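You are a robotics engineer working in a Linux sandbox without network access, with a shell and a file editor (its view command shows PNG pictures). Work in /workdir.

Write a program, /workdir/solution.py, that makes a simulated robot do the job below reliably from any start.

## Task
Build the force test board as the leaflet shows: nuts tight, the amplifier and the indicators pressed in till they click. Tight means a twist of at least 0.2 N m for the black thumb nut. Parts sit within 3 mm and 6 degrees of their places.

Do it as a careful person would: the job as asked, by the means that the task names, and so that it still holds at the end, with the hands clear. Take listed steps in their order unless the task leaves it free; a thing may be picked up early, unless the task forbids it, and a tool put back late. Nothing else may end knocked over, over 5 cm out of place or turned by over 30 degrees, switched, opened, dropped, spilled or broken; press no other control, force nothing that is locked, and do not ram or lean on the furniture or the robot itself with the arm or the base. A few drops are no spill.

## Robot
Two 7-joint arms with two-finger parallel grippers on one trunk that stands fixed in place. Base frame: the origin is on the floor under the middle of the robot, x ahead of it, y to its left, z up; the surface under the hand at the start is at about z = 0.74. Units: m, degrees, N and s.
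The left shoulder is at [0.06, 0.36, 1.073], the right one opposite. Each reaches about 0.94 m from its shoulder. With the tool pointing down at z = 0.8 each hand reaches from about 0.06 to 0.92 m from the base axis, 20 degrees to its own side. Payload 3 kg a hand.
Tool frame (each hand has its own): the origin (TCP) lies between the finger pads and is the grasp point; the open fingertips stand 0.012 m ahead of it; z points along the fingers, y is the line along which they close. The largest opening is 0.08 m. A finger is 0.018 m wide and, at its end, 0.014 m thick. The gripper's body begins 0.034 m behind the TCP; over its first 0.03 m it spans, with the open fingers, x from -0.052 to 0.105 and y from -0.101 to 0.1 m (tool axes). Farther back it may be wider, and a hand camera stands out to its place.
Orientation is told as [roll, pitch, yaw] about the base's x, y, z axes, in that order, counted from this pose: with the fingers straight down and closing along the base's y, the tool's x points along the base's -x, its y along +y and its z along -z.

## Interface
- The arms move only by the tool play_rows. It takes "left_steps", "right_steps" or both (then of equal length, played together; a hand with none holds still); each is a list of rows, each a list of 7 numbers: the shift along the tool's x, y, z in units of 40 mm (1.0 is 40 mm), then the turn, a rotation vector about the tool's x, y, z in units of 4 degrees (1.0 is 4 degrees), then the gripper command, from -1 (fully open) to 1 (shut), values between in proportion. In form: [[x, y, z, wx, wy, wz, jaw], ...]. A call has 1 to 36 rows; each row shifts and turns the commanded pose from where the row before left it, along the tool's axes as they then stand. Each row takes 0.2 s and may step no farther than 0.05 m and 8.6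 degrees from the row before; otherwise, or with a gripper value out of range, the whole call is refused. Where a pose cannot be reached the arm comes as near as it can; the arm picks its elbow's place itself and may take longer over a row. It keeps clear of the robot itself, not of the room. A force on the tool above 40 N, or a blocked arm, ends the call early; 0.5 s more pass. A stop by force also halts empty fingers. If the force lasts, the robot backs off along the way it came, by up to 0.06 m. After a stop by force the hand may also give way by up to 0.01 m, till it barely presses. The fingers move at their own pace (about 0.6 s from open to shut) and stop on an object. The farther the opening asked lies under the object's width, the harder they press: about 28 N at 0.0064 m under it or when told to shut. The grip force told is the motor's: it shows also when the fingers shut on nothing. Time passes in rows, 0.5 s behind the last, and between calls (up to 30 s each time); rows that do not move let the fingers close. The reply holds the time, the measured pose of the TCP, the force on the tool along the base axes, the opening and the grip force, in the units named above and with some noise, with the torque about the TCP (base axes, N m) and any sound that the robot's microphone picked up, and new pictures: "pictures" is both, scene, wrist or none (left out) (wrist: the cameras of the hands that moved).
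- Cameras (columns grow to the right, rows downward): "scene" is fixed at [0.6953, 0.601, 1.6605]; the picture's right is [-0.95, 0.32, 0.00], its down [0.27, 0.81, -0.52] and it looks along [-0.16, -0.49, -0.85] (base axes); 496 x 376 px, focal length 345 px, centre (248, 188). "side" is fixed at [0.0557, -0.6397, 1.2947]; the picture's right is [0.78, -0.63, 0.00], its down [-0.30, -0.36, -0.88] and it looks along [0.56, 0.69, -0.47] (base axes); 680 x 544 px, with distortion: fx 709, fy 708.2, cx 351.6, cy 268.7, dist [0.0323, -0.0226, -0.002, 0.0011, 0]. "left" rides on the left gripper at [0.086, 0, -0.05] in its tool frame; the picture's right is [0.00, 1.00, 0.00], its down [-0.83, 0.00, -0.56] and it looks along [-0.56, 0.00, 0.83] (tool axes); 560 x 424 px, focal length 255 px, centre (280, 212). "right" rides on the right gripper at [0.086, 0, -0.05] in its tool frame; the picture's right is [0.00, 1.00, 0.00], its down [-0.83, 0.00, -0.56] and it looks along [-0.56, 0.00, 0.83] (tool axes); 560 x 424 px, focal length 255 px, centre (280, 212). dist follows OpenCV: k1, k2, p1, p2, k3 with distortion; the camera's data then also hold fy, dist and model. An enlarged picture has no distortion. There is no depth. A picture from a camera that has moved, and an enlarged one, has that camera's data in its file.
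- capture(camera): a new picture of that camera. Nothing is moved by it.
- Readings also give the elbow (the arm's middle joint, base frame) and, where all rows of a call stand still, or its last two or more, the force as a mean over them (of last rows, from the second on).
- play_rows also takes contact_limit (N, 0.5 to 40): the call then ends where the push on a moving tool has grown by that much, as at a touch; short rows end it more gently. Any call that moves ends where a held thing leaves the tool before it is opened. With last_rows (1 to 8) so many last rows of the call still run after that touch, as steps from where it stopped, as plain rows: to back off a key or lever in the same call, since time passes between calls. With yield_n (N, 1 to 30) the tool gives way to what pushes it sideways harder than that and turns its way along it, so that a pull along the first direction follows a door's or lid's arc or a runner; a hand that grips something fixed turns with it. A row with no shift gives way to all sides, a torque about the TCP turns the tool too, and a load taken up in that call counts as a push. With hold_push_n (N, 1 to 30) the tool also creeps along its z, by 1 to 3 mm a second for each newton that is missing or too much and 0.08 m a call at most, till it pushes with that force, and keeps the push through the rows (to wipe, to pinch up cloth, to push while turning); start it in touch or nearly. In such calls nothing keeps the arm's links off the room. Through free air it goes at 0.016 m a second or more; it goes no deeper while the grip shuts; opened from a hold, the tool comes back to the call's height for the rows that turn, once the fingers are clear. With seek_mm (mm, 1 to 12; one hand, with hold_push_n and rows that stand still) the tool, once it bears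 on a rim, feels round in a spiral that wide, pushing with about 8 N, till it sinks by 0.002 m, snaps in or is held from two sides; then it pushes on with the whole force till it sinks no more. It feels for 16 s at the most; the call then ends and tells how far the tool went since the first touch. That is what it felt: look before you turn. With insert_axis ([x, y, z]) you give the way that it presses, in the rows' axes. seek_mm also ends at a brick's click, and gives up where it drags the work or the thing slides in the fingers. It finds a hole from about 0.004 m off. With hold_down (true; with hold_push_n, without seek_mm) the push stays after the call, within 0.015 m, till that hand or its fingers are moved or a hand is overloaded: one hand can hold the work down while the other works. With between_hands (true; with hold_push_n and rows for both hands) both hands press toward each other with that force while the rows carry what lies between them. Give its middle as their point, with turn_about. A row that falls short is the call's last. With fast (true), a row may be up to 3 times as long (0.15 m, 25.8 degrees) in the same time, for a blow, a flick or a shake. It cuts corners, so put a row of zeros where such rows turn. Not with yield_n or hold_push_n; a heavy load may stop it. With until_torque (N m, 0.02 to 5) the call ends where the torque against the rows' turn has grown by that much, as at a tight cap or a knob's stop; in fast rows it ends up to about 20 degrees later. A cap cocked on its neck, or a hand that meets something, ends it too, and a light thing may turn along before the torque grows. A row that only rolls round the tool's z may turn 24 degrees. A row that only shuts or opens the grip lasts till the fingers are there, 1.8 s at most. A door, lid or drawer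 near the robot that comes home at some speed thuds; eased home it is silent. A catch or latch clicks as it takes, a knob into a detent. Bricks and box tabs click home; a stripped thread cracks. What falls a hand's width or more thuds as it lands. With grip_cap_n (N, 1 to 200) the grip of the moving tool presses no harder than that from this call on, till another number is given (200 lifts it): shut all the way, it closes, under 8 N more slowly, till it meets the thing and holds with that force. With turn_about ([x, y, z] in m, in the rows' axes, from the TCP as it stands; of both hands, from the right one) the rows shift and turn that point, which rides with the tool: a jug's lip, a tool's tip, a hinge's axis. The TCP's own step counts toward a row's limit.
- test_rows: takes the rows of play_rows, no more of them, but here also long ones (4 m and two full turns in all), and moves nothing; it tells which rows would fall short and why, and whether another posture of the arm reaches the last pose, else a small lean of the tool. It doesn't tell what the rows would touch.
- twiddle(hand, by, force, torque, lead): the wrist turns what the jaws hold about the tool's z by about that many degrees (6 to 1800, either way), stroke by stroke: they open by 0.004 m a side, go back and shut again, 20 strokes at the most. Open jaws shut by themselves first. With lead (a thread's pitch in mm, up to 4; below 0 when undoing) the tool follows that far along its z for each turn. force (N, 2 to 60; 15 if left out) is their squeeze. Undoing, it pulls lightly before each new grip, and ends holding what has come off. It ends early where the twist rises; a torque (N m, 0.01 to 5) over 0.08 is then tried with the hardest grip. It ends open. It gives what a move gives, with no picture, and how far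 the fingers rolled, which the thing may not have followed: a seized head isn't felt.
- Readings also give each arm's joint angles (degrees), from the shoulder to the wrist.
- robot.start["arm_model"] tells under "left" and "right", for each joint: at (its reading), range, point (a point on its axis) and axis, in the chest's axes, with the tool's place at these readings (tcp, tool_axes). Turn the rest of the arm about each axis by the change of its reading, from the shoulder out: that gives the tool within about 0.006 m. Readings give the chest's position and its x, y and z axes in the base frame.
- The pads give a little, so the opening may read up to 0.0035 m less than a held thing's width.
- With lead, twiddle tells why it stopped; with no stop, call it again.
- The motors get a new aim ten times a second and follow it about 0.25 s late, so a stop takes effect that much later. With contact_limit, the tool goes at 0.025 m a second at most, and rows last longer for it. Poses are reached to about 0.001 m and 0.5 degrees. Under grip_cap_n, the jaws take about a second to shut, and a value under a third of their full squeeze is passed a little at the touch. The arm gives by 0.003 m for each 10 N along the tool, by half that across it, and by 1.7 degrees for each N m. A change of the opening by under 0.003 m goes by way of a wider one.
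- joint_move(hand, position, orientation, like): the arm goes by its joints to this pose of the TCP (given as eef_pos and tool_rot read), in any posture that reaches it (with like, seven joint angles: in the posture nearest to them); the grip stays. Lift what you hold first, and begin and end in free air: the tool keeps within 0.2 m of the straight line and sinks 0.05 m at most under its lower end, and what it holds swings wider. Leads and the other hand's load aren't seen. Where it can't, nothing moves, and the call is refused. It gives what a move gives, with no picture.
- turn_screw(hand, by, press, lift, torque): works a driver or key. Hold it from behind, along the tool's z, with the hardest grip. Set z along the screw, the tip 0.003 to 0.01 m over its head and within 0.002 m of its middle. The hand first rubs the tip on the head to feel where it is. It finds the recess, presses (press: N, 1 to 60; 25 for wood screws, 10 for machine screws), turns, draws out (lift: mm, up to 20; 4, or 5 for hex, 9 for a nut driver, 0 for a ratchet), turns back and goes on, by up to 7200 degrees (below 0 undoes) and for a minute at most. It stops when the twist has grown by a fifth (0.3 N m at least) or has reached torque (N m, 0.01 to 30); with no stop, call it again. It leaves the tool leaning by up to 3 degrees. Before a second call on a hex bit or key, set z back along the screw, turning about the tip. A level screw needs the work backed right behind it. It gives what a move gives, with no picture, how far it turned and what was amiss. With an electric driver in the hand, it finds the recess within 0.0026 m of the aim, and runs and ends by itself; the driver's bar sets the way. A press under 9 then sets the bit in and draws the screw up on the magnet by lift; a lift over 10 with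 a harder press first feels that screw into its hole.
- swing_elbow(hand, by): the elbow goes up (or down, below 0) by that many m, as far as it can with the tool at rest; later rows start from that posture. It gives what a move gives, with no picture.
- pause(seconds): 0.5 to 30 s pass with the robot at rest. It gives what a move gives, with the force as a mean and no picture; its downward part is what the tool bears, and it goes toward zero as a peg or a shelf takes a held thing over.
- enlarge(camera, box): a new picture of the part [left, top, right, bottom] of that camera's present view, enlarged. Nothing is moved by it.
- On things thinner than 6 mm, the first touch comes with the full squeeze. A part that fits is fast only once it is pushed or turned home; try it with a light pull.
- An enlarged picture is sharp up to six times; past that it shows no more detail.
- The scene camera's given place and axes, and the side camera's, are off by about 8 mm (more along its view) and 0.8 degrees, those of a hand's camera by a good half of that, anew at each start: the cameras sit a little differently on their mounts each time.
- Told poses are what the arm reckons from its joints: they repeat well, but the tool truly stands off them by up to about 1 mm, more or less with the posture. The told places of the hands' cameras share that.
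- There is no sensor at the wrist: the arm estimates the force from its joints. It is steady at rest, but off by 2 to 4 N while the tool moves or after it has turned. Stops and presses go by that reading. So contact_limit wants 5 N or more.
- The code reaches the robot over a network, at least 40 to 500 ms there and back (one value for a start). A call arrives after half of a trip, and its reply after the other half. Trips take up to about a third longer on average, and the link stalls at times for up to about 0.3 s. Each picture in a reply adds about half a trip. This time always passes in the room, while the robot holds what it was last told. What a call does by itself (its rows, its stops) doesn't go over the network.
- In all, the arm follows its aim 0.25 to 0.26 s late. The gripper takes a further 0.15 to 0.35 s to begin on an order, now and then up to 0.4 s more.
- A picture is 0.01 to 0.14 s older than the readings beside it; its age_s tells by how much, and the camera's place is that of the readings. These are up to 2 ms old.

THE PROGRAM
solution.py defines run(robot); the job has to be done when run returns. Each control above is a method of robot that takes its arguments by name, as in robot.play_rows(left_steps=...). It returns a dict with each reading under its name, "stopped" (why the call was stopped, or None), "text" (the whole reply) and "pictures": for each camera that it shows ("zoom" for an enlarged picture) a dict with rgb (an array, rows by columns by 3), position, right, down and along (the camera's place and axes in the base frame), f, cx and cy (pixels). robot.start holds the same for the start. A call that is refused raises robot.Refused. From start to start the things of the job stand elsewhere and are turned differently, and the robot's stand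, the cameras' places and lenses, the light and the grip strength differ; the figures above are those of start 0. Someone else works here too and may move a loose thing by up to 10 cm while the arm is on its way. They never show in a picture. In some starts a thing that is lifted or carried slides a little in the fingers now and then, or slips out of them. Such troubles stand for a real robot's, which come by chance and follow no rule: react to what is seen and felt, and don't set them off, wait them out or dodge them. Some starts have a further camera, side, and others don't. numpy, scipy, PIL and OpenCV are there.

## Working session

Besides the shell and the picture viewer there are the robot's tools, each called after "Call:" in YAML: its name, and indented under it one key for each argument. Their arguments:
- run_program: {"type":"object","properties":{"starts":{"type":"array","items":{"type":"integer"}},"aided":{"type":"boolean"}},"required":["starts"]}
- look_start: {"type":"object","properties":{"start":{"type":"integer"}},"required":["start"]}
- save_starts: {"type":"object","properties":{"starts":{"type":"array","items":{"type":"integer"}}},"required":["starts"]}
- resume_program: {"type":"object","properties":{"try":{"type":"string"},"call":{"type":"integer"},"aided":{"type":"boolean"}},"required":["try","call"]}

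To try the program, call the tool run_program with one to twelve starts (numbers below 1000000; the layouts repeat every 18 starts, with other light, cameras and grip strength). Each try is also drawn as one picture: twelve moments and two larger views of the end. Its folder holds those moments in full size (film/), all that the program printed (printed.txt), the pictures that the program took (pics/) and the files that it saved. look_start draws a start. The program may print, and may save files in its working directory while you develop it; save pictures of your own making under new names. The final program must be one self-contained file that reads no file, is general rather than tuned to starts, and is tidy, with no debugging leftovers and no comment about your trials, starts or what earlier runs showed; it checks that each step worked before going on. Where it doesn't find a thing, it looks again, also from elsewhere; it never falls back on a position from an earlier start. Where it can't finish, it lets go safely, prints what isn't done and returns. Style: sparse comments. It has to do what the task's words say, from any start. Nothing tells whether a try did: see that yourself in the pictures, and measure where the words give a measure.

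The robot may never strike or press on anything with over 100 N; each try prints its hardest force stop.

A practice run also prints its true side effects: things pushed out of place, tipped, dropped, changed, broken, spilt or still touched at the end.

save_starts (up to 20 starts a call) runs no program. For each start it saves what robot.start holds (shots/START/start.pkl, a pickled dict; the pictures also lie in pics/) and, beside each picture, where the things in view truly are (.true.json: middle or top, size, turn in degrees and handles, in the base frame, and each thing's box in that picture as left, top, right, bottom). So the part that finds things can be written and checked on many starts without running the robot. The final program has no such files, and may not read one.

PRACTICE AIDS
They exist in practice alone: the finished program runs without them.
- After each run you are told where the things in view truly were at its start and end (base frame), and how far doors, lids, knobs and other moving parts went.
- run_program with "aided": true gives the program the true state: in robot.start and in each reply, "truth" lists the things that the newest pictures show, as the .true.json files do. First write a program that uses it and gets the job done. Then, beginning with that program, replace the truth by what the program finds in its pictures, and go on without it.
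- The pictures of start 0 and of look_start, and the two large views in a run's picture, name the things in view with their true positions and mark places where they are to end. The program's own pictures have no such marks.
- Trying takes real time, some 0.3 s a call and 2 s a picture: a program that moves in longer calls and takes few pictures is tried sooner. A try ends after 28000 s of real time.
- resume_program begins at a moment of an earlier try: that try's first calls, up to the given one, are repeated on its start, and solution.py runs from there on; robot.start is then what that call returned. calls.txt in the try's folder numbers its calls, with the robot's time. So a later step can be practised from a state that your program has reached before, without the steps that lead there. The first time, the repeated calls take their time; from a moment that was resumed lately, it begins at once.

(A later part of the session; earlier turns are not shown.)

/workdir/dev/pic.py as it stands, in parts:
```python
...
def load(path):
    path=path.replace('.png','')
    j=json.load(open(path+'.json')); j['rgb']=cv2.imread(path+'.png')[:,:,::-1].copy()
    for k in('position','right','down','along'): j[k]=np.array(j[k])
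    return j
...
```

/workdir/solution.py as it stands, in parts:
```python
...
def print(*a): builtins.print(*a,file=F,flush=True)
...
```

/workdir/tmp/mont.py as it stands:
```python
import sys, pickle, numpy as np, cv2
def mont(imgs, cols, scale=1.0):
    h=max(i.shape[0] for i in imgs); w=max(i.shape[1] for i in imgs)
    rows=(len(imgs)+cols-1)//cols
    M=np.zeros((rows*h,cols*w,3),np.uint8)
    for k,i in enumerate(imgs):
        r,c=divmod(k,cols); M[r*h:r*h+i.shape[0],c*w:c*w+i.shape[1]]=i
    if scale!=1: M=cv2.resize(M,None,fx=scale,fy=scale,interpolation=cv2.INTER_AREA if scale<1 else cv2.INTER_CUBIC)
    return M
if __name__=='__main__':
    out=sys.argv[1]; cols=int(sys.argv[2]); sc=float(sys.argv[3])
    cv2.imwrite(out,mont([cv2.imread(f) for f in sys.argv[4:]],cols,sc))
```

View /workdir/tmp/m.png

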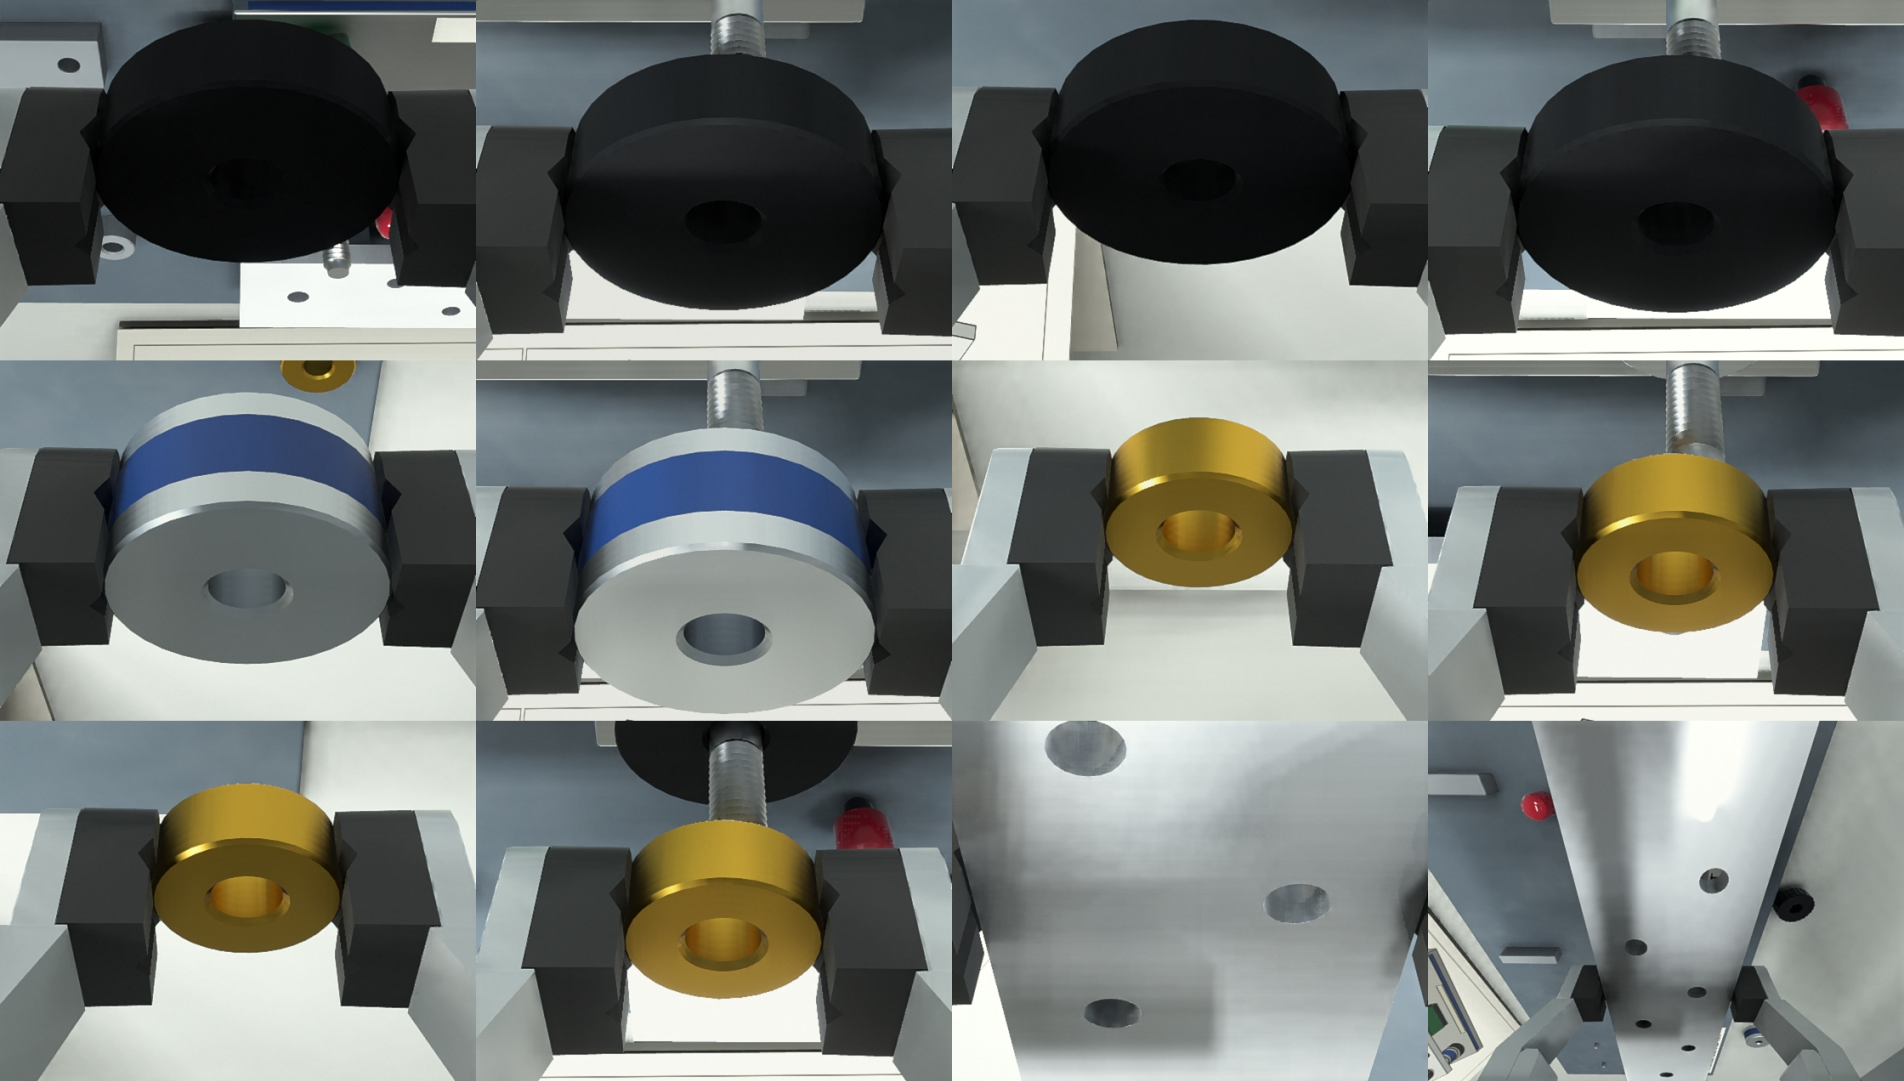

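```bash
cd /workdir; mkdir -p src; cat > src/a_core.py <<'E'
"""Builds the force test board: finds the parts with the hand cameras and fits them in the leaflet's order."""
import itertools
from collections import namedtuple

import cv2
import numpy as np
from scipy import ndimage
from scipy.optimize import least_squares
from scipy.spatial.transform import Rotation

MM = 0.001
EX, EY, UP = np.eye(3)
TOOL_DOWN = np.diag([-1.0, 1.0, -1.0])
FINGERTIP = 12 * MM
CAMERA_AT = np.array([0.086, 0.0, -0.05])
CAMERA_AXES = np.array([[0.0, 1.0, 0.0], [-0.8272, 0.0, -0.5619], [-0.5619, 0.0, 0.8272]])
PICTURE_SIZE = np.array([560.0, 424.0])


class Trouble(Exception):
    """A step did not work out."""


# ---------------------------------------------------------------- geometry

def vec(*values):
    return np.array(values, float)


def norm(v):
    return float(np.linalg.norm(v))


def unit(v):
    return v / np.maximum(np.linalg.norm(v, axis=-1, keepdims=True), 1e-12)


def rotation(rotvec):
    return cv2.Rodrigues(np.asarray(rotvec, float))[0]


def turn(axis, degrees):
    return rotation(np.asarray(axis) * np.radians(degrees))


def angle(a, b):
    return float(np.degrees(np.arccos(np.clip(unit(a) @ unit(b), -1, 1))))


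def swing(a, b):
    """The shortest rotation vector that takes direction a to direction b."""
    axis = np.cross(a, b)
    if norm(axis) < 1e-9:
        axis = np.cross(a, EX if abs(a[0]) < 0.9 else EY)
    return unit(axis) * np.radians(angle(a, b))


def heading(v):
    return float(np.degrees(np.arctan2(v[1], v[0])))


def wrap(degrees, about=0.0):
    return (degrees - about + 180) % 360 - 180 + about


class Pose(namedtuple("Pose", "p R")):
    def __matmul__(self, other):
        return Pose(self.p + self.R @ other.p, self.R @ other.R)

    def inverse(self):
        return Pose(-self.R.T @ self.p, self.R.T)

    def map(self, points):
        return self.p + np.asarray(points) @ self.R.T

    def shifted(self, by):
        return Pose(self.p + by, self.R)

    def at_height(self, z):
        return Pose(vec(self.p[0], self.p[1], z), self.R)

    def back(self, distance):
        return Pose(self.p - distance * self.R[:, 2], self.R)

    @property
    def axis(self):
        return self.R[:, 2]


def tool_axes(yaw=0.0, pitch=0.0):
    return turn(UP, yaw) @ turn(EY, pitch) @ TOOL_DOWN


def lean_and_yaw(R):
    lean = swing(-UP, R[:, 2])
    return lean, heading(-(rotation(-lean) @ R)[:, 0])


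# ---------------------------------------------------------------- pictures

class View:
    """A hand camera's picture, with the pose of the tool that it was taken from."""

    def __init__(self, picture, mount):
        self.rgb = np.ascontiguousarray(picture["rgb"], dtype=np.uint8)
        self.f = float(picture["f"])
        self.centre = vec(picture["cx"], picture["cy"]) - 0.5
        u, _, vt = np.linalg.svd(np.array([picture[k] for k in ("right", "down", "along")], float).T)
        self.told = Pose(np.array(picture["position"], float), u @ vt)
        self.tool = self.told @ Pose(CAMERA_AT, CAMERA_AXES.T).inverse()
        self.remount(mount)

    def remount(self, mount):
        self.eye = self.told @ Pose(mount[:3], rotation(mount[3:]))

    def project(self, points):
        local = (np.asarray(points) - self.eye.p) @ self.eye.R
        return self.centre + self.f * local[..., :2] / np.maximum(local[..., 2:], 1e-3)

    def rays(self, pixels):
        flat = (np.asarray(pixels, float) - self.centre) / self.f
        return unit(np.concatenate([flat, np.ones_like(flat[..., :1])], -1) @ self.eye.R.T)

    def on_level(self, pixels, z):
        rays = self.rays(pixels)
        return self.eye.p + rays * (z - self.eye.p[2]) / np.minimum(rays[..., 2:], -1e-3)

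    def scale(self, point):
        """Pixels to the metre at that point."""
        return self.f / max(float((point - self.eye.p) @ self.eye.axis), 1e-3)

    def inside(self, pixels, margin=0.0):
        size = np.array(self.rgb.shape[1::-1]) - 1
        return np.all((pixels >= margin) & (pixels <= size - margin), axis=-1)


def sample(image, pixels):
    pixels = np.asarray(pixels, np.float32)
    shape = pixels.shape[:-1]
    grid = pixels.reshape(-1, shape[-1], 2)
    values = cv2.remap(image, grid[..., 0], grid[..., 1], cv2.INTER_LINEAR, borderMode=cv2.BORDER_REPLICATE)
    return values.reshape(shape + image.shape[2:])


# ---------------------------------------------------------------- arms

Posture = namedtuple("Posture", "stretch wrist elbow roll bend spin")


class Arm:
    UPPER, FORE, FORE_SKEW, WRIST_OFFSET, HAND = 0.3266, 0.3928, np.radians(12.1), 0.088, 0.207

    def __init__(self, robot, side):
        self.robot, self.side = robot, side
        self.sign = 1 if side == "left" else -1
        chest = Pose(np.array(robot.start["chest position"], float), np.array(robot.start["chest axes"], float).T)
        self.shoulder = chest.map(robot.start["arm_model"][side]["point"][0])
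        self.mount = np.zeros(6)
        self.focal = robot.start["pictures"][side]["f"]
        self.jaw = -1.0
        self.read(robot.start)
        self.aim = self.pose

    def read(self, reply):
        self.reply = reply
        turned = Rotation.from_euler("xyz", reply[self.side + "_tool_rot"], degrees=True).as_matrix()
        self.pose = Pose(np.array(reply[self.side + "_eef_pos"], float), turned @ TOOL_DOWN)
        self.force = np.array(reply[self.side + "_ft_force"], float)
        self.width = float(reply[self.side + "_width"])
        return reply

    def azimuth(self, point):
        return heading(point - self.shoulder)

    def posture(self, pose):
        """Where the wrist and the elbow go for that tool pose, with the elbow up."""
        z = pose.axis
        fore = unit((pose.p - self.shoulder) * vec(1, 1, 0)) - 0.3 * UP
        for _ in range(4):
            out = unit(fore - (fore @ z) * z)
            wrist = pose.p - self.HAND * z - self.WRIST_OFFSET * out
            reach = wrist - self.shoulder
            d = min(norm(reach), self.UPPER + self.FORE - 1e-4)
            along = unit(reach)
            above = unit(UP - along[2] * along)
            dip = np.arccos(np.clip((d * d + self.FORE ** 2 - self.UPPER ** 2) / (2 * d * self.FORE), -1, 1))
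            fore = along * np.cos(dip + self.FORE_SKEW) - above * np.sin(dip + self.FORE_SKEW)
        elbow = wrist - self.FORE * (along * np.cos(dip) - above * np.sin(dip))
        spin = np.degrees(np.arctan2(out @ pose.R[:, 1], -out @ pose.R[:, 0]))
        return Posture(norm(reach) / (self.UPPER + self.FORE), wrist, elbow,
                       angle(np.cross(fore, z), np.cross(above, along)), angle(fore, z),
                       wrap(-self.sign * spin, -45))

    def reaches(self, pose, stretch=0.98):
        q = self.posture(pose)
        return 0.36 < q.stretch < stretch and q.roll < 100 and 14 < q.bend < 150 and -197 < q.spin < 107

    def between(self, a, b, step=0.048, turn_step=8.3):
        """Poses from a to b, turning the way that the last joint allows."""
        (lean_a, yaw_a), (lean_b, yaw_b) = lean_and_yaw(a.R), lean_and_yaw(b.R)
        expected = (self.azimuth(b.p) - self.azimuth(a.p)
                    + self.sign * (self.posture(b).spin - self.posture(a).spin))
        twist = wrap(yaw_b - yaw_a, expected)
        sweep = np.hypot(twist, np.degrees(norm(lean_b - lean_a)))
        count = int(max(1, np.ceil(norm(b.p - a.p) / step), np.ceil(sweep / turn_step)))
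        while True:
            poses = [Pose(a.p + t * (b.p - a.p), rotation(lean_a + t * (lean_b - lean_a)) @ tool_axes(yaw_a + t * twist))
                     for t in np.linspace(0, 1, count + 1)]
            if all(np.trace(u.R.T @ v.R) > 1 + 2 * np.cos(np.radians(8.5)) for u, v in zip(poses, poses[1:])):
                return poses[1:]
            count += 1

    def rows(self, poses):
        rows, last = [], self.aim
        for pose in poses:
            change = last.inverse() @ pose
            spin = Rotation.from_matrix(change.R).as_rotvec(degrees=True)
            rows.append([float(v) for v in (*change.p / 0.04, *spin / 4, self.jaw)])
            last = pose
        return rows

    def play(self, poses, **options):
        """Plays poses as rows; False if the arm was stopped on the way."""
        for first in range(0, len(poses), 36):
            chunk = poses[first:first + 36]
            self.read(self.robot.play_rows(**{self.side + "_steps": self.rows(chunk)}, **options))
            self.arrived(chunk[-1])
            if self.reply["stopped"]:
                return False
        return True

    def arrived(self, goal):
        """Keeps track of the commanded pose, which the arm follows only to within its dead band."""
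        slip = self.pose.p - goal.p
        twist = Rotation.from_matrix(self.pose.R @ goal.R.T).as_rotvec()
        if self.reply["stopped"] or norm(slip) > 2 * MM or norm(twist) > np.radians(1.2):
            self.aim = self.pose
        else:
            self.aim = Pose(goal.p + 0.2 * slip, rotation(0.2 * twist) @ goal.R)

    def move(self, *goals, step=0.048, **options):
        poses, last = [], self.aim
        for goal in goals:
            poses += self.between(last, goal, step)
            last = goal
        return self.play(poses, **options)

    def hold(self, rows=1, **options):
        return self.play([self.aim] * rows, **options)

    def set_opening(self, width):
        self.jaw = float(np.clip(1 - width / 0.04, -1, 1))

    def grip(self, width):
        self.set_opening(width)
        self.hold()

    def heard(self, sound):
        return sound in self.reply["text"].lower()

    def look(self):
        return View(self.robot.capture(camera=self.side)["pictures"][self.side], self.mount)

    def zoom(self, points, margin):
        """An enlarged picture that holds these points with that margin (m) round them."""
        eye = self.pose @ Pose(CAMERA_AT, CAMERA_AXES.T) @ Pose(self.mount[:3], rotation(self.mount[3:]))
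        local = eye.inverse().map(np.reshape(points, (-1, 3)))
        depth = np.maximum(local[:, 2:], 0.02)
        pixels = PICTURE_SIZE / 2 + self.focal * local[:, :2] / depth
        pad = self.focal * margin * np.hypot(1, local[:, :2] / depth) / depth
        low, high = (pixels - pad).min(0), (pixels + pad).max(0)
        size = PICTURE_SIZE * np.clip(((high - low) / PICTURE_SIZE).max(), 1 / 6, 1)
        corner = np.clip((low + high - size) / 2, 0, PICTURE_SIZE - size)
        box = [float(v) for v in (*corner, *(corner + size))]
        return View(self.robot.enlarge(camera=self.side, box=box)["pictures"]["zoom"], self.mount)


E
cat > dev/log.py <<'E'
import builtins, pickle, time
_F=open('log.txt','w')
def dbg(*a):
    builtins.print(*[np.round(x,4).tolist() if isinstance(x,np.ndarray) else (round(float(x),4) if isinstance(x,(float,np.floating)) else x) for x in a],file=_F,flush=True)
def truth(rep,name=None):
    return [o for o in rep['truth'] if name in (None,o['name'])]
def extra(rep):
    return [l for l in rep['text'].split('\n') if not l.startswith(('left_','right_','chest','time','left j','right j','stops so far'))]
E
cat > dev/ex4.py <<'E'
def run(robot):
    t0=time.time(); T=robot.start
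    arms=[Arm(robot,'left'),Arm(robot,'right')]; D=[]
    B=np.array(truth(T,'force board base')[0]['centre']); B[2]=0
    def rec(tag,A,v,**k):
        D.append(dict(tag=tag,side=A.side,n=len(D),pose=tuple(A.pose),q=A.reply[A.side+'_joint angles'],elbow=A.reply[A.side+'_elbow'],width=A.width,**k))
        dbg(tag,A.side,'t',A.reply['time'],'real',time.time()-t0,A.reply['stopped'],np.array(A.reply[A.side+'_joint angles']),np.array([A.posture(A.pose)[i] for i in(0,3,4,5)]))
    def go(A,P):
        A.move(P)
        dbg('   err',(A.pose.p-P.p)*1e3)
    park=lambda A:Pose(vec(0.40,A.sign*0.46,1.06),tool_axes(0))
    for A in arms:
        go(A,Pose(vec(0.56,A.sign*0.26,1.05),tool_axes(0,20))); rec('first',A,A.look())
    go(arms[1],park(arms[1]))
    for A in arms:
        P=B+[0.09,0,0.77]; az=0.5*A.azimuth(P)
        for yaw,pitch,dist in((az-A.sign*35,5,0.27),(az,28,0.27),(az+A.sign*35,5,0.27),(az,-12,0.24)):
            R=tool_axes(yaw,pitch); look=R@CAMERA_AXES[2]; look=turn(R[:,1],8)@look
            G=Pose(P-dist*look-R@CAMERA_AT,R)
            while not A.reaches(G,0.96): G=G.shifted(0.01*unit((A.shoulder-G.p)*[1,1,0]))
            go(A,G); rec('cal',A,A.zoom([B+[x,y,0.77] for x in(-0.02,0.153) for y in(-0.12,0.12)],0.005))
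        for dy,z in((0.08,1.0),(0.36,1.03)):
            G=Pose(B+[0.0,A.sign*dy,z],tool_axes(0,22))
            while not A.reaches(G,0.96): G=G.shifted(0.01*unit((A.shoulder-G.p)*[1,1,0]))
            go(A,G); rec('survey',A,A.look())
        mine=[o for o in truth(T) if o['name'] not in('force board base','white lamp panel') and (o['centre'][1]>0.5*B[1]+0.0)==(A.sign>0)]
        mine.sort(key=lambda o:-A.sign*o['centre'][1])
        for k,o in enumerate(mine):
            if o['tilt']==0 and k%2 and 'amp' not in o['name']: continue
            p=np.array(o['centre']); ys=np.array([0.075,-0.075])*A.sign+p[1]
            ys+=max(0,B[1]-0.33-ys.min())
            for y in ys:
                G=Pose(vec(min(p[0]+0.03,B[0]+0.15),y,0.885),tool_axes(0))
                while not A.reaches(G,0.97): G=G.shifted([-0.01,0,0])
                go(A,G); rec('part',A,A.zoom(p,0.04 if 'amp' in o['name'] else 0.03),o=o)
        A.move(A.aim.at_height(1.0),park(A))
    pickle.dump(D,open('D.pkl','wb'))
E
cat src/a_core.py dev/log.py dev/ex4.py > solution.py; python3 - <<'E'
import pickle,sys; sys.path.insert(0,'src')
from a_core import *
class R: start=pickle.load(open('shots/0/start.pkl','rb'))
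for s in('left','right'):
    A=Arm(R,s); print(A.posture(A.pose),R.start[s+'_joint angles'],R.start[s+'_elbow'])
    print(A.posture(Pose(A.pose.p,tool_axes(50))).spin, len(A.between(A.pose,Pose(A.pose.p,tool_axes(170)))), len(A.between(A.pose,Pose(A.pose.p,tool_axes(-170)))))
    v=View(R.start['pictures'][s],np.zeros(6)); print(v.tool.p,A.pose.p)
    R_=tool_axes(0,0); look=R_@CAMERA_AXES[2]; print(look,turn(R_[:,1],8)@look)
E
```

```text
Posture(stretch=0.6246631316804675, wrist=array([0.44274188, 0.23976349, 1.2748    ]), elbow=array([0.08694237, 0.35148727, 1.39815455]), roll=0.0, bend=59.59718583322587, spin=np.float64(17.532688901757155)) [12.1, -9.6, 5.1, 130.0, 1.0, 59.6, 16.7] [0.0861, 0.3469, 1.3981]
67.43268890175716 23 21
[0.52689669 0.2133738  1.06879546] [0.5267 0.2134 1.0678]
[ 0.5619  0.     -0.8272] [ 0.44130764  0.         -0.89735111]
Posture(stretch=0.7600532459588697, wrist=array([ 0.56126795, -0.24661286,  1.2596    ]), elbow=array([ 0.19341648, -0.32981079,  1.36939636]), roll=0.0, bend=61.66830354632046, spin=np.float64(12.744316774180447)) [8.3, 10.1, 4.7, 108.3, -0.9, 61.6, 13.3] [0.194, -0.3339, 1.37]
-37.25568322581955 21 23
[ 0.64758851 -0.2285866   1.05268121] [ 0.6471 -0.2272  1.0526]
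[ 0.5619  0.     -0.8272] [ 0.44130764  0.         -0.89735111]
```

Call:
run_program:
  starts: [18,19,20,21,22,23]
  aided: true

```text
start 18: the program ran to its end; ended at 107 s after 71 calls; force stops 0; side effects: none; picture: runs/007_start18/film.png
truly, at the start (base frame, m): rubber damper middle [0.487, 0.003, 0.75], turned 37.0 degrees; load cell middle [0.547, 0.37, 0.758], turned -56.0 degrees; brass spacer middle [0.602, 0.261, 0.754], turned -75.0 degrees; rubber damper middle [0.489, 0.16, 0.75], turned -1.0 degrees; load cell middle [0.783, 0.432, 0.748], turned 74.0 degrees; brass spacer middle [0.655, 0.315, 0.754], turned -109.0 degrees; white lamp panel middle [0.715, 0.105, 0.766], turned -90.0 degrees; black thumb nut middle [0.615, -0.219, 0.757], turned -158.0 degrees; black thumb nut middle [0.625, -0.158, 0.757], turned -88.0 degrees; green amplifier middle [0.488, -0.253, 0.752], turned 75.0 degrees; red indicator middle [0.666, -0.195, 0.761], turned -98.0 degrees; red indicator middle [0.741, -0.171, 0.761], turned 137.0 degrees; green indicator middle [0.665, 0.024, 0.761], turned 151.0 degrees; red indicator middle [0.707, -0.321, 0.751], turned -130.0 degrees; red indicator middle [0.818, -0.103, 0.747], turned -86.0 degrees; force board base middle [0.59, 0.105, 0.786], turned -90.0 degrees
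truly, at the end (base frame, m): rubber damper middle [0.487, 0.003, 0.75], turned 37.0 degrees; load cell middle [0.547, 0.37, 0.758], turned -56.0 degrees; brass spacer middle [0.602, 0.261, 0.754], turned -75.0 degrees; rubber damper middle [0.489, 0.16, 0.75], turned -1.0 degrees; load cell middle [0.783, 0.432, 0.748], turned 74.0 degrees; brass spacer middle [0.655, 0.315, 0.754], turned -109.0 degrees; white lamp panel middle [0.715, 0.105, 0.766], turned -90.0 degrees; black thumb nut middle [0.615, -0.219, 0.757], turned -158.0 degrees; black thumb nut middle [0.625, -0.158, 0.757], turned -88.0 degrees; green amplifier middle [0.488, -0.253, 0.752], turned 75.0 degrees; red indicator middle [0.666, -0.195, 0.761], turned -98.0 degrees; red indicator middle [0.741, -0.171, 0.761], turned 137.0 degrees; green indicator middle [0.665, 0.024, 0.761], turned 151.0 degrees; red indicator middle [0.707, -0.321, 0.751], turned -130.0 degrees; red indicator middle [0.818, -0.103, 0.747], turned -86.0 degrees

start 19: the program ran to its end; ended at 69 s after 71 calls; force stops 0; side effects: none; picture: runs/007_start19/film.png
truly, at the start (base frame, m): rubber damper middle [0.698, 0.269, 0.755], turned -19.0 degrees; load cell middle [0.731, 0.491, 0.758], turned -139.0 degrees; brass spacer middle [0.658, 0.396, 0.754], turned -132.0 degrees; rubber damper middle [0.548, 0.148, 0.752], turned -77.0 degrees; load cell middle [0.831, 0.355, 0.753], turned 47.0 degrees; brass spacer middle [0.856, 0.498, 0.744], turned -6.0 degrees; white lamp panel middle [0.765, 0.105, 0.766], turned -90.0 degrees; black thumb nut middle [0.809, -0.183, 0.757], turned 115.0 degrees; black thumb nut middle [0.588, -0.197, 0.757], turned 121.0 degrees; green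 amplifier middle [0.692, -0.317, 0.752], turned -138.0 degrees; red indicator middle [0.537, -0.264, 0.751], turned -119.0 degrees; red indicator middle [0.586, -0.34, 0.747], turned 179.0 degrees; green indicator middle [0.563, -0.033, 0.761], turned -30.0 degrees; red indicator middle [0.827, 0.16, 0.747], turned -91.0 degrees; red indicator middle [0.797, -0.326, 0.751], turned -127.0 degrees; force board base middle [0.64, 0.105, 0.786], turned -90.0 degrees
truly, at the end (base frame, m): rubber damper middle [0.698, 0.269, 0.755], turned -19.0 degrees; load cell middle [0.731, 0.491, 0.758], turned -139.0 degrees; brass spacer middle [0.658, 0.396, 0.754], turned -132.0 degrees; rubber damper middle [0.548, 0.148, 0.752], turned -77.0 degrees; load cell middle [0.831, 0.355, 0.753], turned 47.0 degrees; brass spacer middle [0.856, 0.498, 0.744], turned -6.0 degrees; white lamp panel middle [0.765, 0.105, 0.766], turned -90.0 degrees; black thumb nut middle [0.809, -0.183, 0.757], turned 115.0 degrees; black thumb nut middle [0.588, -0.197, 0.757], turned 121.0 degrees; green amplifier middle [0.692, -0.317, 0.752], turned -138.0 degrees; red indicator middle [0.537, -0.264, 0.751], turned -119.0 degrees; red indicator middle [0.586, -0.34, 0.747], turned 179.0 degrees; green indicator middle [0.563, -0.033, 0.761], turned -30.0 degrees; red indicator middle [0.827, 0.16, 0.747], turned -91.0 degrees; red indicator middle [0.797, -0.326, 0.751], turned -127.0 degrees

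start 20: the program ran to its end; ended at 89 s after 71 calls; force stops 0; side effects: none; picture: runs/007_start20/film.png
truly, at the start (base frame, m): rubber damper middle [0.512, 0.27, 0.745], turned -45.0 degrees; load cell middle [0.804, 0.139, 0.758], turned -104.0 degrees; brass spacer middle [0.478, 0.207, 0.744], turned 5.0 degrees; rubber damper middle [0.686, 0.189, 0.755], turned -75.0 degrees; load cell middle [0.833, 0.233, 0.748], turned -167.0 degrees; brass spacer middle [0.59, 0.043, 0.754], turned -149.0 degrees; white lamp panel middle [0.765, -0.145, 0.766], turned -90.0 degrees; black thumb nut middle [0.826, -0.164, 0.749], turned 152.0 degrees; black thumb nut middle [0.568, -0.542, 0.752], turned 158.0 degrees; green amplifier middle [0.545, -0.462, 0.758], turned 132.0 degrees; red indicator middle [0.499, -0.359, 0.747], turned -95.0 degrees; red indicator middle [0.674, -0.593, 0.747], turned -165.0 degrees; green indicator middle [0.577, -0.238, 0.761], turned -56.0 degrees; red indicator middle [0.689, -0.417, 0.761], turned -116.0 degrees; red indicator middle [0.831, -0.228, 0.751], turned 149.0 degrees; force board base middle [0.64, -0.145, 0.786], turned -90.0 degrees
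truly, at the end (base frame, m): rubber damper middle [0.512, 0.27, 0.745], turned -45.0 degrees; load cell middle [0.804, 0.139, 0.758], turned -104.0 degrees; brass spacer middle [0.478, 0.207, 0.744], turned 5.0 degrees; rubber damper middle [0.686, 0.189, 0.755], turned -75.0 degrees; load cell middle [0.833, 0.233, 0.748], turned -167.0 degrees; brass spacer middle [0.59, 0.043, 0.754], turned -149.0 degrees; white lamp panel middle [0.765, -0.145, 0.766], turned -90.0 degrees; black thumb nut middle [0.826, -0.164, 0.749], turned 152.0 degrees; black thumb nut middle [0.568, -0.542, 0.752], turned 158.0 degrees; green amplifier middle [0.545, -0.462, 0.758], turned 132.0 degrees; red indicator middle [0.499, -0.359, 0.747], turned -95.0 degrees; red indicator middle [0.674, -0.593, 0.747], turned -165.0 degrees; green indicator middle [0.577, -0.238, 0.761], turned -56.0 degrees; red indicator middle [0.689, -0.417, 0.761], turned -116.0 degrees

start 21: the program ran to its end; ended at 80 s after 67 calls; force stops 0; side effects: none; picture: runs/007_start21/film.png
truly, at the start (base frame, m): rubber damper middle [0.542, 0.353, 0.751], turned -178.0 degrees; load cell middle [0.631, 0.294, 0.758], turned 14.0 degrees; brass spacer middle [0.673, 0.364, 0.754], turned -108.0 degrees; rubber damper middle [0.784, 0.39, 0.755], turned -151.0 degrees; load cell middle [0.537, 0.09, 0.748], turned 38.0 degrees; brass spacer middle [0.76, 0.453, 0.75], turned 135.0 degrees; white lamp panel middle [0.765, 0.055, 0.766], turned -90.0 degrees; black thumb nut middle [0.78, -0.268, 0.757], turned 80.0 degrees; black thumb nut middle [0.809, -0.331, 0.757], turned 65.0 degrees; green amplifier middle [0.589, -0.178, 0.762], turned -86.0 degrees; red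 indicator middle [0.713, -0.04, 0.761], turned 146.0 degrees; red indicator middle [0.693, -0.223, 0.761], turned -143.0 degrees; green indicator middle [0.672, -0.162, 0.761], turned -99.0 degrees; red indicator middle [0.702, -0.003, 0.761], turned 176.0 degrees; red indicator middle [0.827, -0.179, 0.751], turned -136.0 degrees; force board base middle [0.64, 0.055, 0.786], turned -90.0 degrees
truly, at the end (base frame, m): rubber damper middle [0.542, 0.353, 0.751], turned -178.0 degrees; load cell middle [0.631, 0.294, 0.758], turned 14.0 degrees; brass spacer middle [0.673, 0.364, 0.754], turned -108.0 degrees; rubber damper middle [0.784, 0.39, 0.755], turned -151.0 degrees; load cell middle [0.537, 0.09, 0.748], turned 38.0 degrees; brass spacer middle [0.76, 0.453, 0.75], turned 135.0 degrees; white lamp panel middle [0.765, 0.055, 0.766], turned -90.0 degrees; black thumb nut middle [0.78, -0.268, 0.757], turned 80.0 degrees; black thumb nut middle [0.809, -0.331, 0.757], turned 65.0 degrees; green amplifier middle [0.589, -0.178, 0.762], turned -86.0 degrees; red indicator middle [0.713, -0.04, 0.761], turned 146.0 degrees; red indicator middle [0.693, -0.223, 0.761], turned -143.0 degrees; green indicator middle [0.672, -0.162, 0.761], turned -99.0 degrees; red indicator middle [0.702, -0.003, 0.761], turned 176.0 degrees; red indicator middle [0.827, -0.179, 0.751], turned -136.0 degrees

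start 22: the program ran to its end; ended at 101 s after 75 calls; force stops 0; side effects: none; picture: runs/007_start22/film.png
truly, at the start (base frame, m): rubber damper middle [0.581, 0.217, 0.755], turned -99.0 degrees; load cell middle [0.747, 0.451, 0.756], turned -25.0 degrees; brass spacer middle [0.811, 0.387, 0.754], turned -81.0 degrees; rubber damper middle [0.765, 0.304, 0.755], turned -147.0 degrees; load cell middle [0.579, 0.277, 0.758], turned 170.0 degrees; brass spacer middle [0.597, 0.499, 0.744], turned 104.0 degrees; white lamp panel middle [0.765, 0.055, 0.766], turned -90.0 degrees; black thumb nut middle [0.855, -0.249, 0.747], turned 129.0 degrees; black thumb nut middle [0.71, -0.157, 0.757], turned 146.0 degrees; green amplifier middle [0.639, -0.37, 0.752], turned -167.0 degrees; red indicator middle [0.825, 0.06, 0.751], turned 145.0 degrees; red indicator middle [0.697, -0.213, 0.761], turned 146.0 degrees; green indicator middle [0.557, -0.111, 0.761], turned -156.0 degrees; red indicator middle [0.45, 0.081, 0.747], turned -91.0 degrees; red indicator middle [0.499, -0.321, 0.747], turned 86.0 degrees; force board base middle [0.64, 0.055, 0.786], turned -90.0 degrees
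truly, at the end (base frame, m): rubber damper middle [0.581, 0.217, 0.755], turned -99.0 degrees; load cell middle [0.747, 0.451, 0.756], turned -25.0 degrees; brass spacer middle [0.811, 0.387, 0.754], turned -81.0 degrees; rubber damper middle [0.765, 0.304, 0.755], turned -147.0 degrees; load cell middle [0.579, 0.277, 0.758], turned 170.0 degrees; brass spacer middle [0.597, 0.499, 0.744], turned 104.0 degrees; white lamp panel middle [0.765, 0.055, 0.766], turned -90.0 degrees; black thumb nut middle [0.855, -0.249, 0.747], turned 129.0 degrees; black thumb nut middle [0.71, -0.157, 0.757], turned 146.0 degrees; green amplifier middle [0.639, -0.37, 0.752], turned -167.0 degrees; red indicator middle [0.825, 0.06, 0.751], turned 145.0 degrees; red indicator middle [0.697, -0.213, 0.761], turned 146.0 degrees; green indicator middle [0.557, -0.111, 0.761], turned -156.0 degrees; red indicator middle [0.45, 0.081, 0.747], turned -91.0 degrees; red indicator middle [0.499, -0.321, 0.747], turned 86.0 degrees

start 23: the program ran to its end; ended at 87 s after 71 calls; force stops 0; side effects: none; picture: runs/007_start23/film.png
truly, at the start (base frame, m): rubber damper middle [0.74, 0.418, 0.755], turned 97.0 degrees; load cell middle [0.64, 0.601, 0.756], turned -152.0 degrees; brass spacer middle [0.819, 0.632, 0.744], turned 30.0 degrees; rubber damper middle [0.568, 0.287, 0.755], turned 91.0 degrees; load cell middle [0.55, 0.451, 0.756], turned -92.0 degrees; brass spacer middle [0.725, 0.198, 0.754], turned -168.0 degrees; white lamp panel middle [0.765, 0.205, 0.766], turned -90.0 degrees; black thumb nut middle [0.531, 0.103, 0.747], turned 44.0 degrees; black thumb nut middle [0.851, -0.178, 0.747], turned 144.0 degrees; green amplifier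 middle [0.596, 0.027, 0.762], turned -117.0 degrees; red indicator middle [0.644, -0.235, 0.751], turned 21.0 degrees; red indicator middle [0.596, -0.154, 0.761], turned 172.0 degrees; green indicator middle [0.713, -0.001, 0.761], turned 27.0 degrees; red indicator middle [0.76, -0.108, 0.761], turned -102.0 degrees; red indicator middle [0.609, -0.199, 0.751], turned 46.0 degrees; force board base middle [0.64, 0.205, 0.786], turned -90.0 degrees
truly, at the end (base frame, m): rubber damper middle [0.74, 0.418, 0.755], turned 97.0 degrees; load cell middle [0.64, 0.601, 0.756], turned -152.0 degrees; brass spacer middle [0.819, 0.632, 0.744], turned 30.0 degrees; rubber damper middle [0.568, 0.287, 0.755], turned 91.0 degrees; load cell middle [0.55, 0.451, 0.756], turned -92.0 degrees; brass spacer middle [0.725, 0.198, 0.754], turned -168.0 degrees; white lamp panel middle [0.765, 0.205, 0.766], turned -90.0 degrees; black thumb nut middle [0.531, 0.103, 0.747], turned 44.0 degrees; black thumb nut middle [0.851, -0.178, 0.747], turned 144.0 degrees; green amplifier middle [0.596, 0.027, 0.762], turned -117.0 degrees; red indicator middle [0.644, -0.235, 0.751], turned 21.0 degrees; red indicator middle [0.596, -0.154, 0.761], turned 172.0 degrees; green indicator middle [0.713, -0.001, 0.761], turned 27.0 degrees; red indicator middle [0.76, -0.108, 0.761], turned -102.0 degrees; red indicator middle [0.609, -0.199, 0.751], turned 46.0 degrees
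```

```bash
cd /workdir; ls runs; for r in $(ls -d runs/*|tail -6); do tail -1 $r/log.txt | cut -c1-100; ls -l --time-style=full-iso $r/log.txt $r/solution.py| cut -c25-; done; head -24 $(ls -d runs/*|tail -1)/log.txt | cut -c1-220
```

```text
002_start4
003_start11
005_start3
006_start14
007_start18
007_start19
007_start20
007_start21
007_start22
007_start23
part right t 101.8 real 117.1598 None [33.7, 57.6, 3.9, 56.6, -3.7, 65.9, 37.3] [0.9655, 0.1533, 65.
  4758 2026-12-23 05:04:11.757783849 +0000 runs/007_start18/log.txt
 13348 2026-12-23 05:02:12.686808112 +0000 runs/007_start18/solution.py
part right t 64.4 real 87.1579 None [33.8, 33.2, 3.7, 99.6, -3.0, 47.3, 39.1] [0.8064, 0.1909, 47.23
  4727 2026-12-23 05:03:42.029785184 +0000 runs/007_start19/log.txt
 13348 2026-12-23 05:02:13.118304980 +0000 runs/007_start19/solution.py
part right t 83.8 real 98.861 None [20.6, 55.8, -0.7, 59.5, 0.8, 64.7, 19.9] [0.9595, 0.1039, 64.644
  4739 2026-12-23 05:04:19.145783517 +0000 runs/007_start20/log.txt
 13348 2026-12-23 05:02:39.332111447 +0000 runs/007_start20/solution.py
part right t 75.2 real 94.7927 None [29.8, 56.6, 0.9, 58.1, -0.8, 65.3, 30.5] [0.963, 0.0, 65.3013, 
  4430 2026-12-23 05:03:49.545784846 +0000 runs/007_start21/log.txt
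 13348 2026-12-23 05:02:12.855232905 +0000 runs/007_start21/solution.py
part right t 96.8 real 114.6857 None [22.3, 45.3, 0.0, 78.3, -0.2, 56.6, 22.4] [0.9012, 0.1762, 56.5
  5008 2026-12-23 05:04:09.313783959 +0000 runs/007_start22/log.txt
 13348 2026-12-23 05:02:12.403144920 +0000 runs/007_start22/solution.py
part right t 82.2 real 96.9185 None [37.4, 44.3, 2.4, 80.2, -2.4, 55.8, 40.5] [0.8937, 0.3743, 55.76
  4763 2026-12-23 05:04:15.417783684 +0000 runs/007_start23/log.txt
 13348 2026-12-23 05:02:37.476818401 +0000 runs/007_start23/solution.py
   err [0.0, -0.2, 0.6]
first left t 1.7 real 2.6388 None [-1.8, 6.7, 12.4, 110.8, 2.1, 82.4, 10.0] [0.7457, 3.3314, 82.5021, 8.9542]
   err [0.0, -0.5, -0.1]
first right t 3.8 real 5.1127 None [12.5, 6.3, -2.7, 111.1, 3.9, 82.1, 8.7] [0.7432, 3.6841, 82.0503, 8.8479]
   err [0.3, -0.4, -0.4]
   err [-0.2197, 0.416, 0.4574]
cal left t 8.1 real 10.0607 None [0.8, 31.0, 14.8, 90.7, -11.2, 64.1, -22.5] [0.8488, 2.8354, 63.493, -27.3711]
   err [0.0577, -0.0693, 0.5582]
cal left t 10.5 real 12.8053 None [6.1, 47.3, 9.2, 62.2, -3.4, 98.7, 8.1] [0.9535, 2.416, 98.8216, 5.2421]
   err [0.2996, 0.2573, 0.5574]
cal left t 12.8 real 15.8461 None [9.3, 30.3, 4.6, 90.9, 1.3, 62.8, 41.3] [0.8492, 3.9672, 62.8756, 39.7538]
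   err [-0.1886, 0.1836, -0.0103]
cal left t 15.0 real 18.3028 None [6.1, 20.3, 7.7, 117.8, -7.6, 30.1, 12.6] [0.7036, 2.5932, 29.9923, 9.2029]
   err [0.4, -0.5, 0.1]
survey left t 17.2 real 20.9117 None [0.6, 23.6, 7.1, 94.2, 0.1, 84.0, 7.4] [0.8334, 2.4844, 84.0489, 5.6823]
   err [-0.9, 0.4, -0.1]
survey left t 19.6 real 23.9028 None [-15.2, 27.4, -2.9, 83.9, -5.1, 89.7, -17.2] [0.8792, 6.3072, 89.8981, -16.3523]
   err [-1.5, 1.2, 0.1]
part left t 21.9 real 26.4901 None [-25.4, 56.8, -1.8, 57.9, 1.6, 65.6, -26.9] [0.9641, 0.0012, 65.735, -26.2773]
   err [-0.3, 1.1, -0.3]
part left t 23.9 real 28.6548 None [-14.6, 49.9, -0.8, 70.3, 0.4, 59.9, -15.1] [0.9294, 0.2531, 59.9123, -14.7972]
   err [-0.6, -0.9, -0.2]
part left t 25.8 real 31.5329 None [-26.7, 36.1, -0.8, 94.5, 0.7, 49.3, -27.8] [0.8315, 0.1777, 49.2944, -27.3618]
   err [-0.1, 0.3, -0.3]
```

```bash
cd /workdir
cat > dev/data.py <<'E'
import sys,glob,json,pickle,os; sys.path.insert(0,'/workdir/src'); sys.path.insert(0,'/workdir/tmp')
import numpy as np, cv2
from mont import mont
def loadpic(path):
    path=path.replace('.png','')
    j=json.load(open(path+'.json')); j['rgb']=cv2.imread(path+'.png')[:,:,::-1].copy(); return j
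def loadrun(r):
    D=pickle.load(open(r+'/D.pkl','rb')); fs=[f for f in sorted(glob.glob(r+'/pics/*.png')) if '/000_' not in f]
    assert len(fs)==len(D),(len(fs),len(D))
    for d,f in zip(D,fs): d['pic']=loadpic(f); d['file']=f
    return D
def lib():
    import types
    m=types.ModuleType('S'); src=''.join(open(f).read() for f in sorted(glob.glob('/workdir/src/[a-z]_*.py')))
    open('/workdir/tmp/S.py','w').write(src); import importlib; return importlib.import_module('S')
def true(s): return json.load(open(f'/workdir/shots/{s%18}/pics/000_scene.true.json'))['things']
def trueB(s): return np.array([o for o in true(s) if o['name']=='force board base'][0]['centre'])
E
python3 - <<'E'
import sys; sys.path.insert(0,'dev')
from data import *; S=lib()
D=loadrun('runs/007_start22')
for d in D[:16:2]+D[-8::2]:
    v=S.View(d['pic'],np.zeros(6)); t=S.Pose(*d['pose']).inverse()@v.told
    print(d['tag'],d['side'],np.round(t.p*1e3,1),np.round(S.Rotation.from_matrix(t.R@S.CAMERA_AXES).as_rotvec(degrees=True),2),d['pic']['f'],d['pic']['cx'],d['pic']['age_s'])
ims=[d['pic']['rgb'][:,:,::-1] for d in D if d['tag']!='part']
D=loadrun('runs/007_start23')
ims+=[d['pic']['rgb'][:,:,::-1] for d in D if d['tag']=='survey'][1::2]
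cv2.imwrite('tmp/m.png',mont(ims,4,0.85))
E
```

```text
first left [ 85.5   0.2 -50.8] [ 0.    0.03 -0.11] 255.2 280.0 0.093
cal left [ 86.4  -0.  -50.1] [-0.11 -0.32 -0.2 ] 342.8 291.6 0.086
cal left [ 86.    0.2 -50.7] [ 0.1  -0.19  0.1 ] 396.3 250.7 0.065
survey left [ 86.2   0.2 -51.1] [ 0.04 -0.05 -0.04] 255.2 280.0 0.084
part left [ 85.8   0.5 -50.6] [-0.04 -0.19 -0.1 ] 1286.2 782.8 0.08
part left [ 85.7   0.  -50.9] [ 0.03 -0.08 -0.04] 1213.0 786.8 0.062
part left [ 86.1   0.2 -51.3] [ 0.05 -0.15 -0.06] 1476.0 802.3 0.082
part left [ 85.5  -0.2 -51.1] [ 0.04 -0.14 -0.08] 936.7 664.2 0.093
part right [ 84.4  -0.4 -50.1] [ 0.06 -0.21  0.01] 932.7 763.8 0.081
part right [ 84.2  -0.6 -50.3] [ 0.13  0.05 -0.01] 1261.0 594.5 0.081
part right [ 84.5  -0.1 -50.2] [ 0.06 -0.13 -0.01] 1531.6 115.8 0.095
part right [ 84.2   0.3 -50.4] [ 0.05 -0.2  -0.04] 1212.9 -215.8 0.077
```

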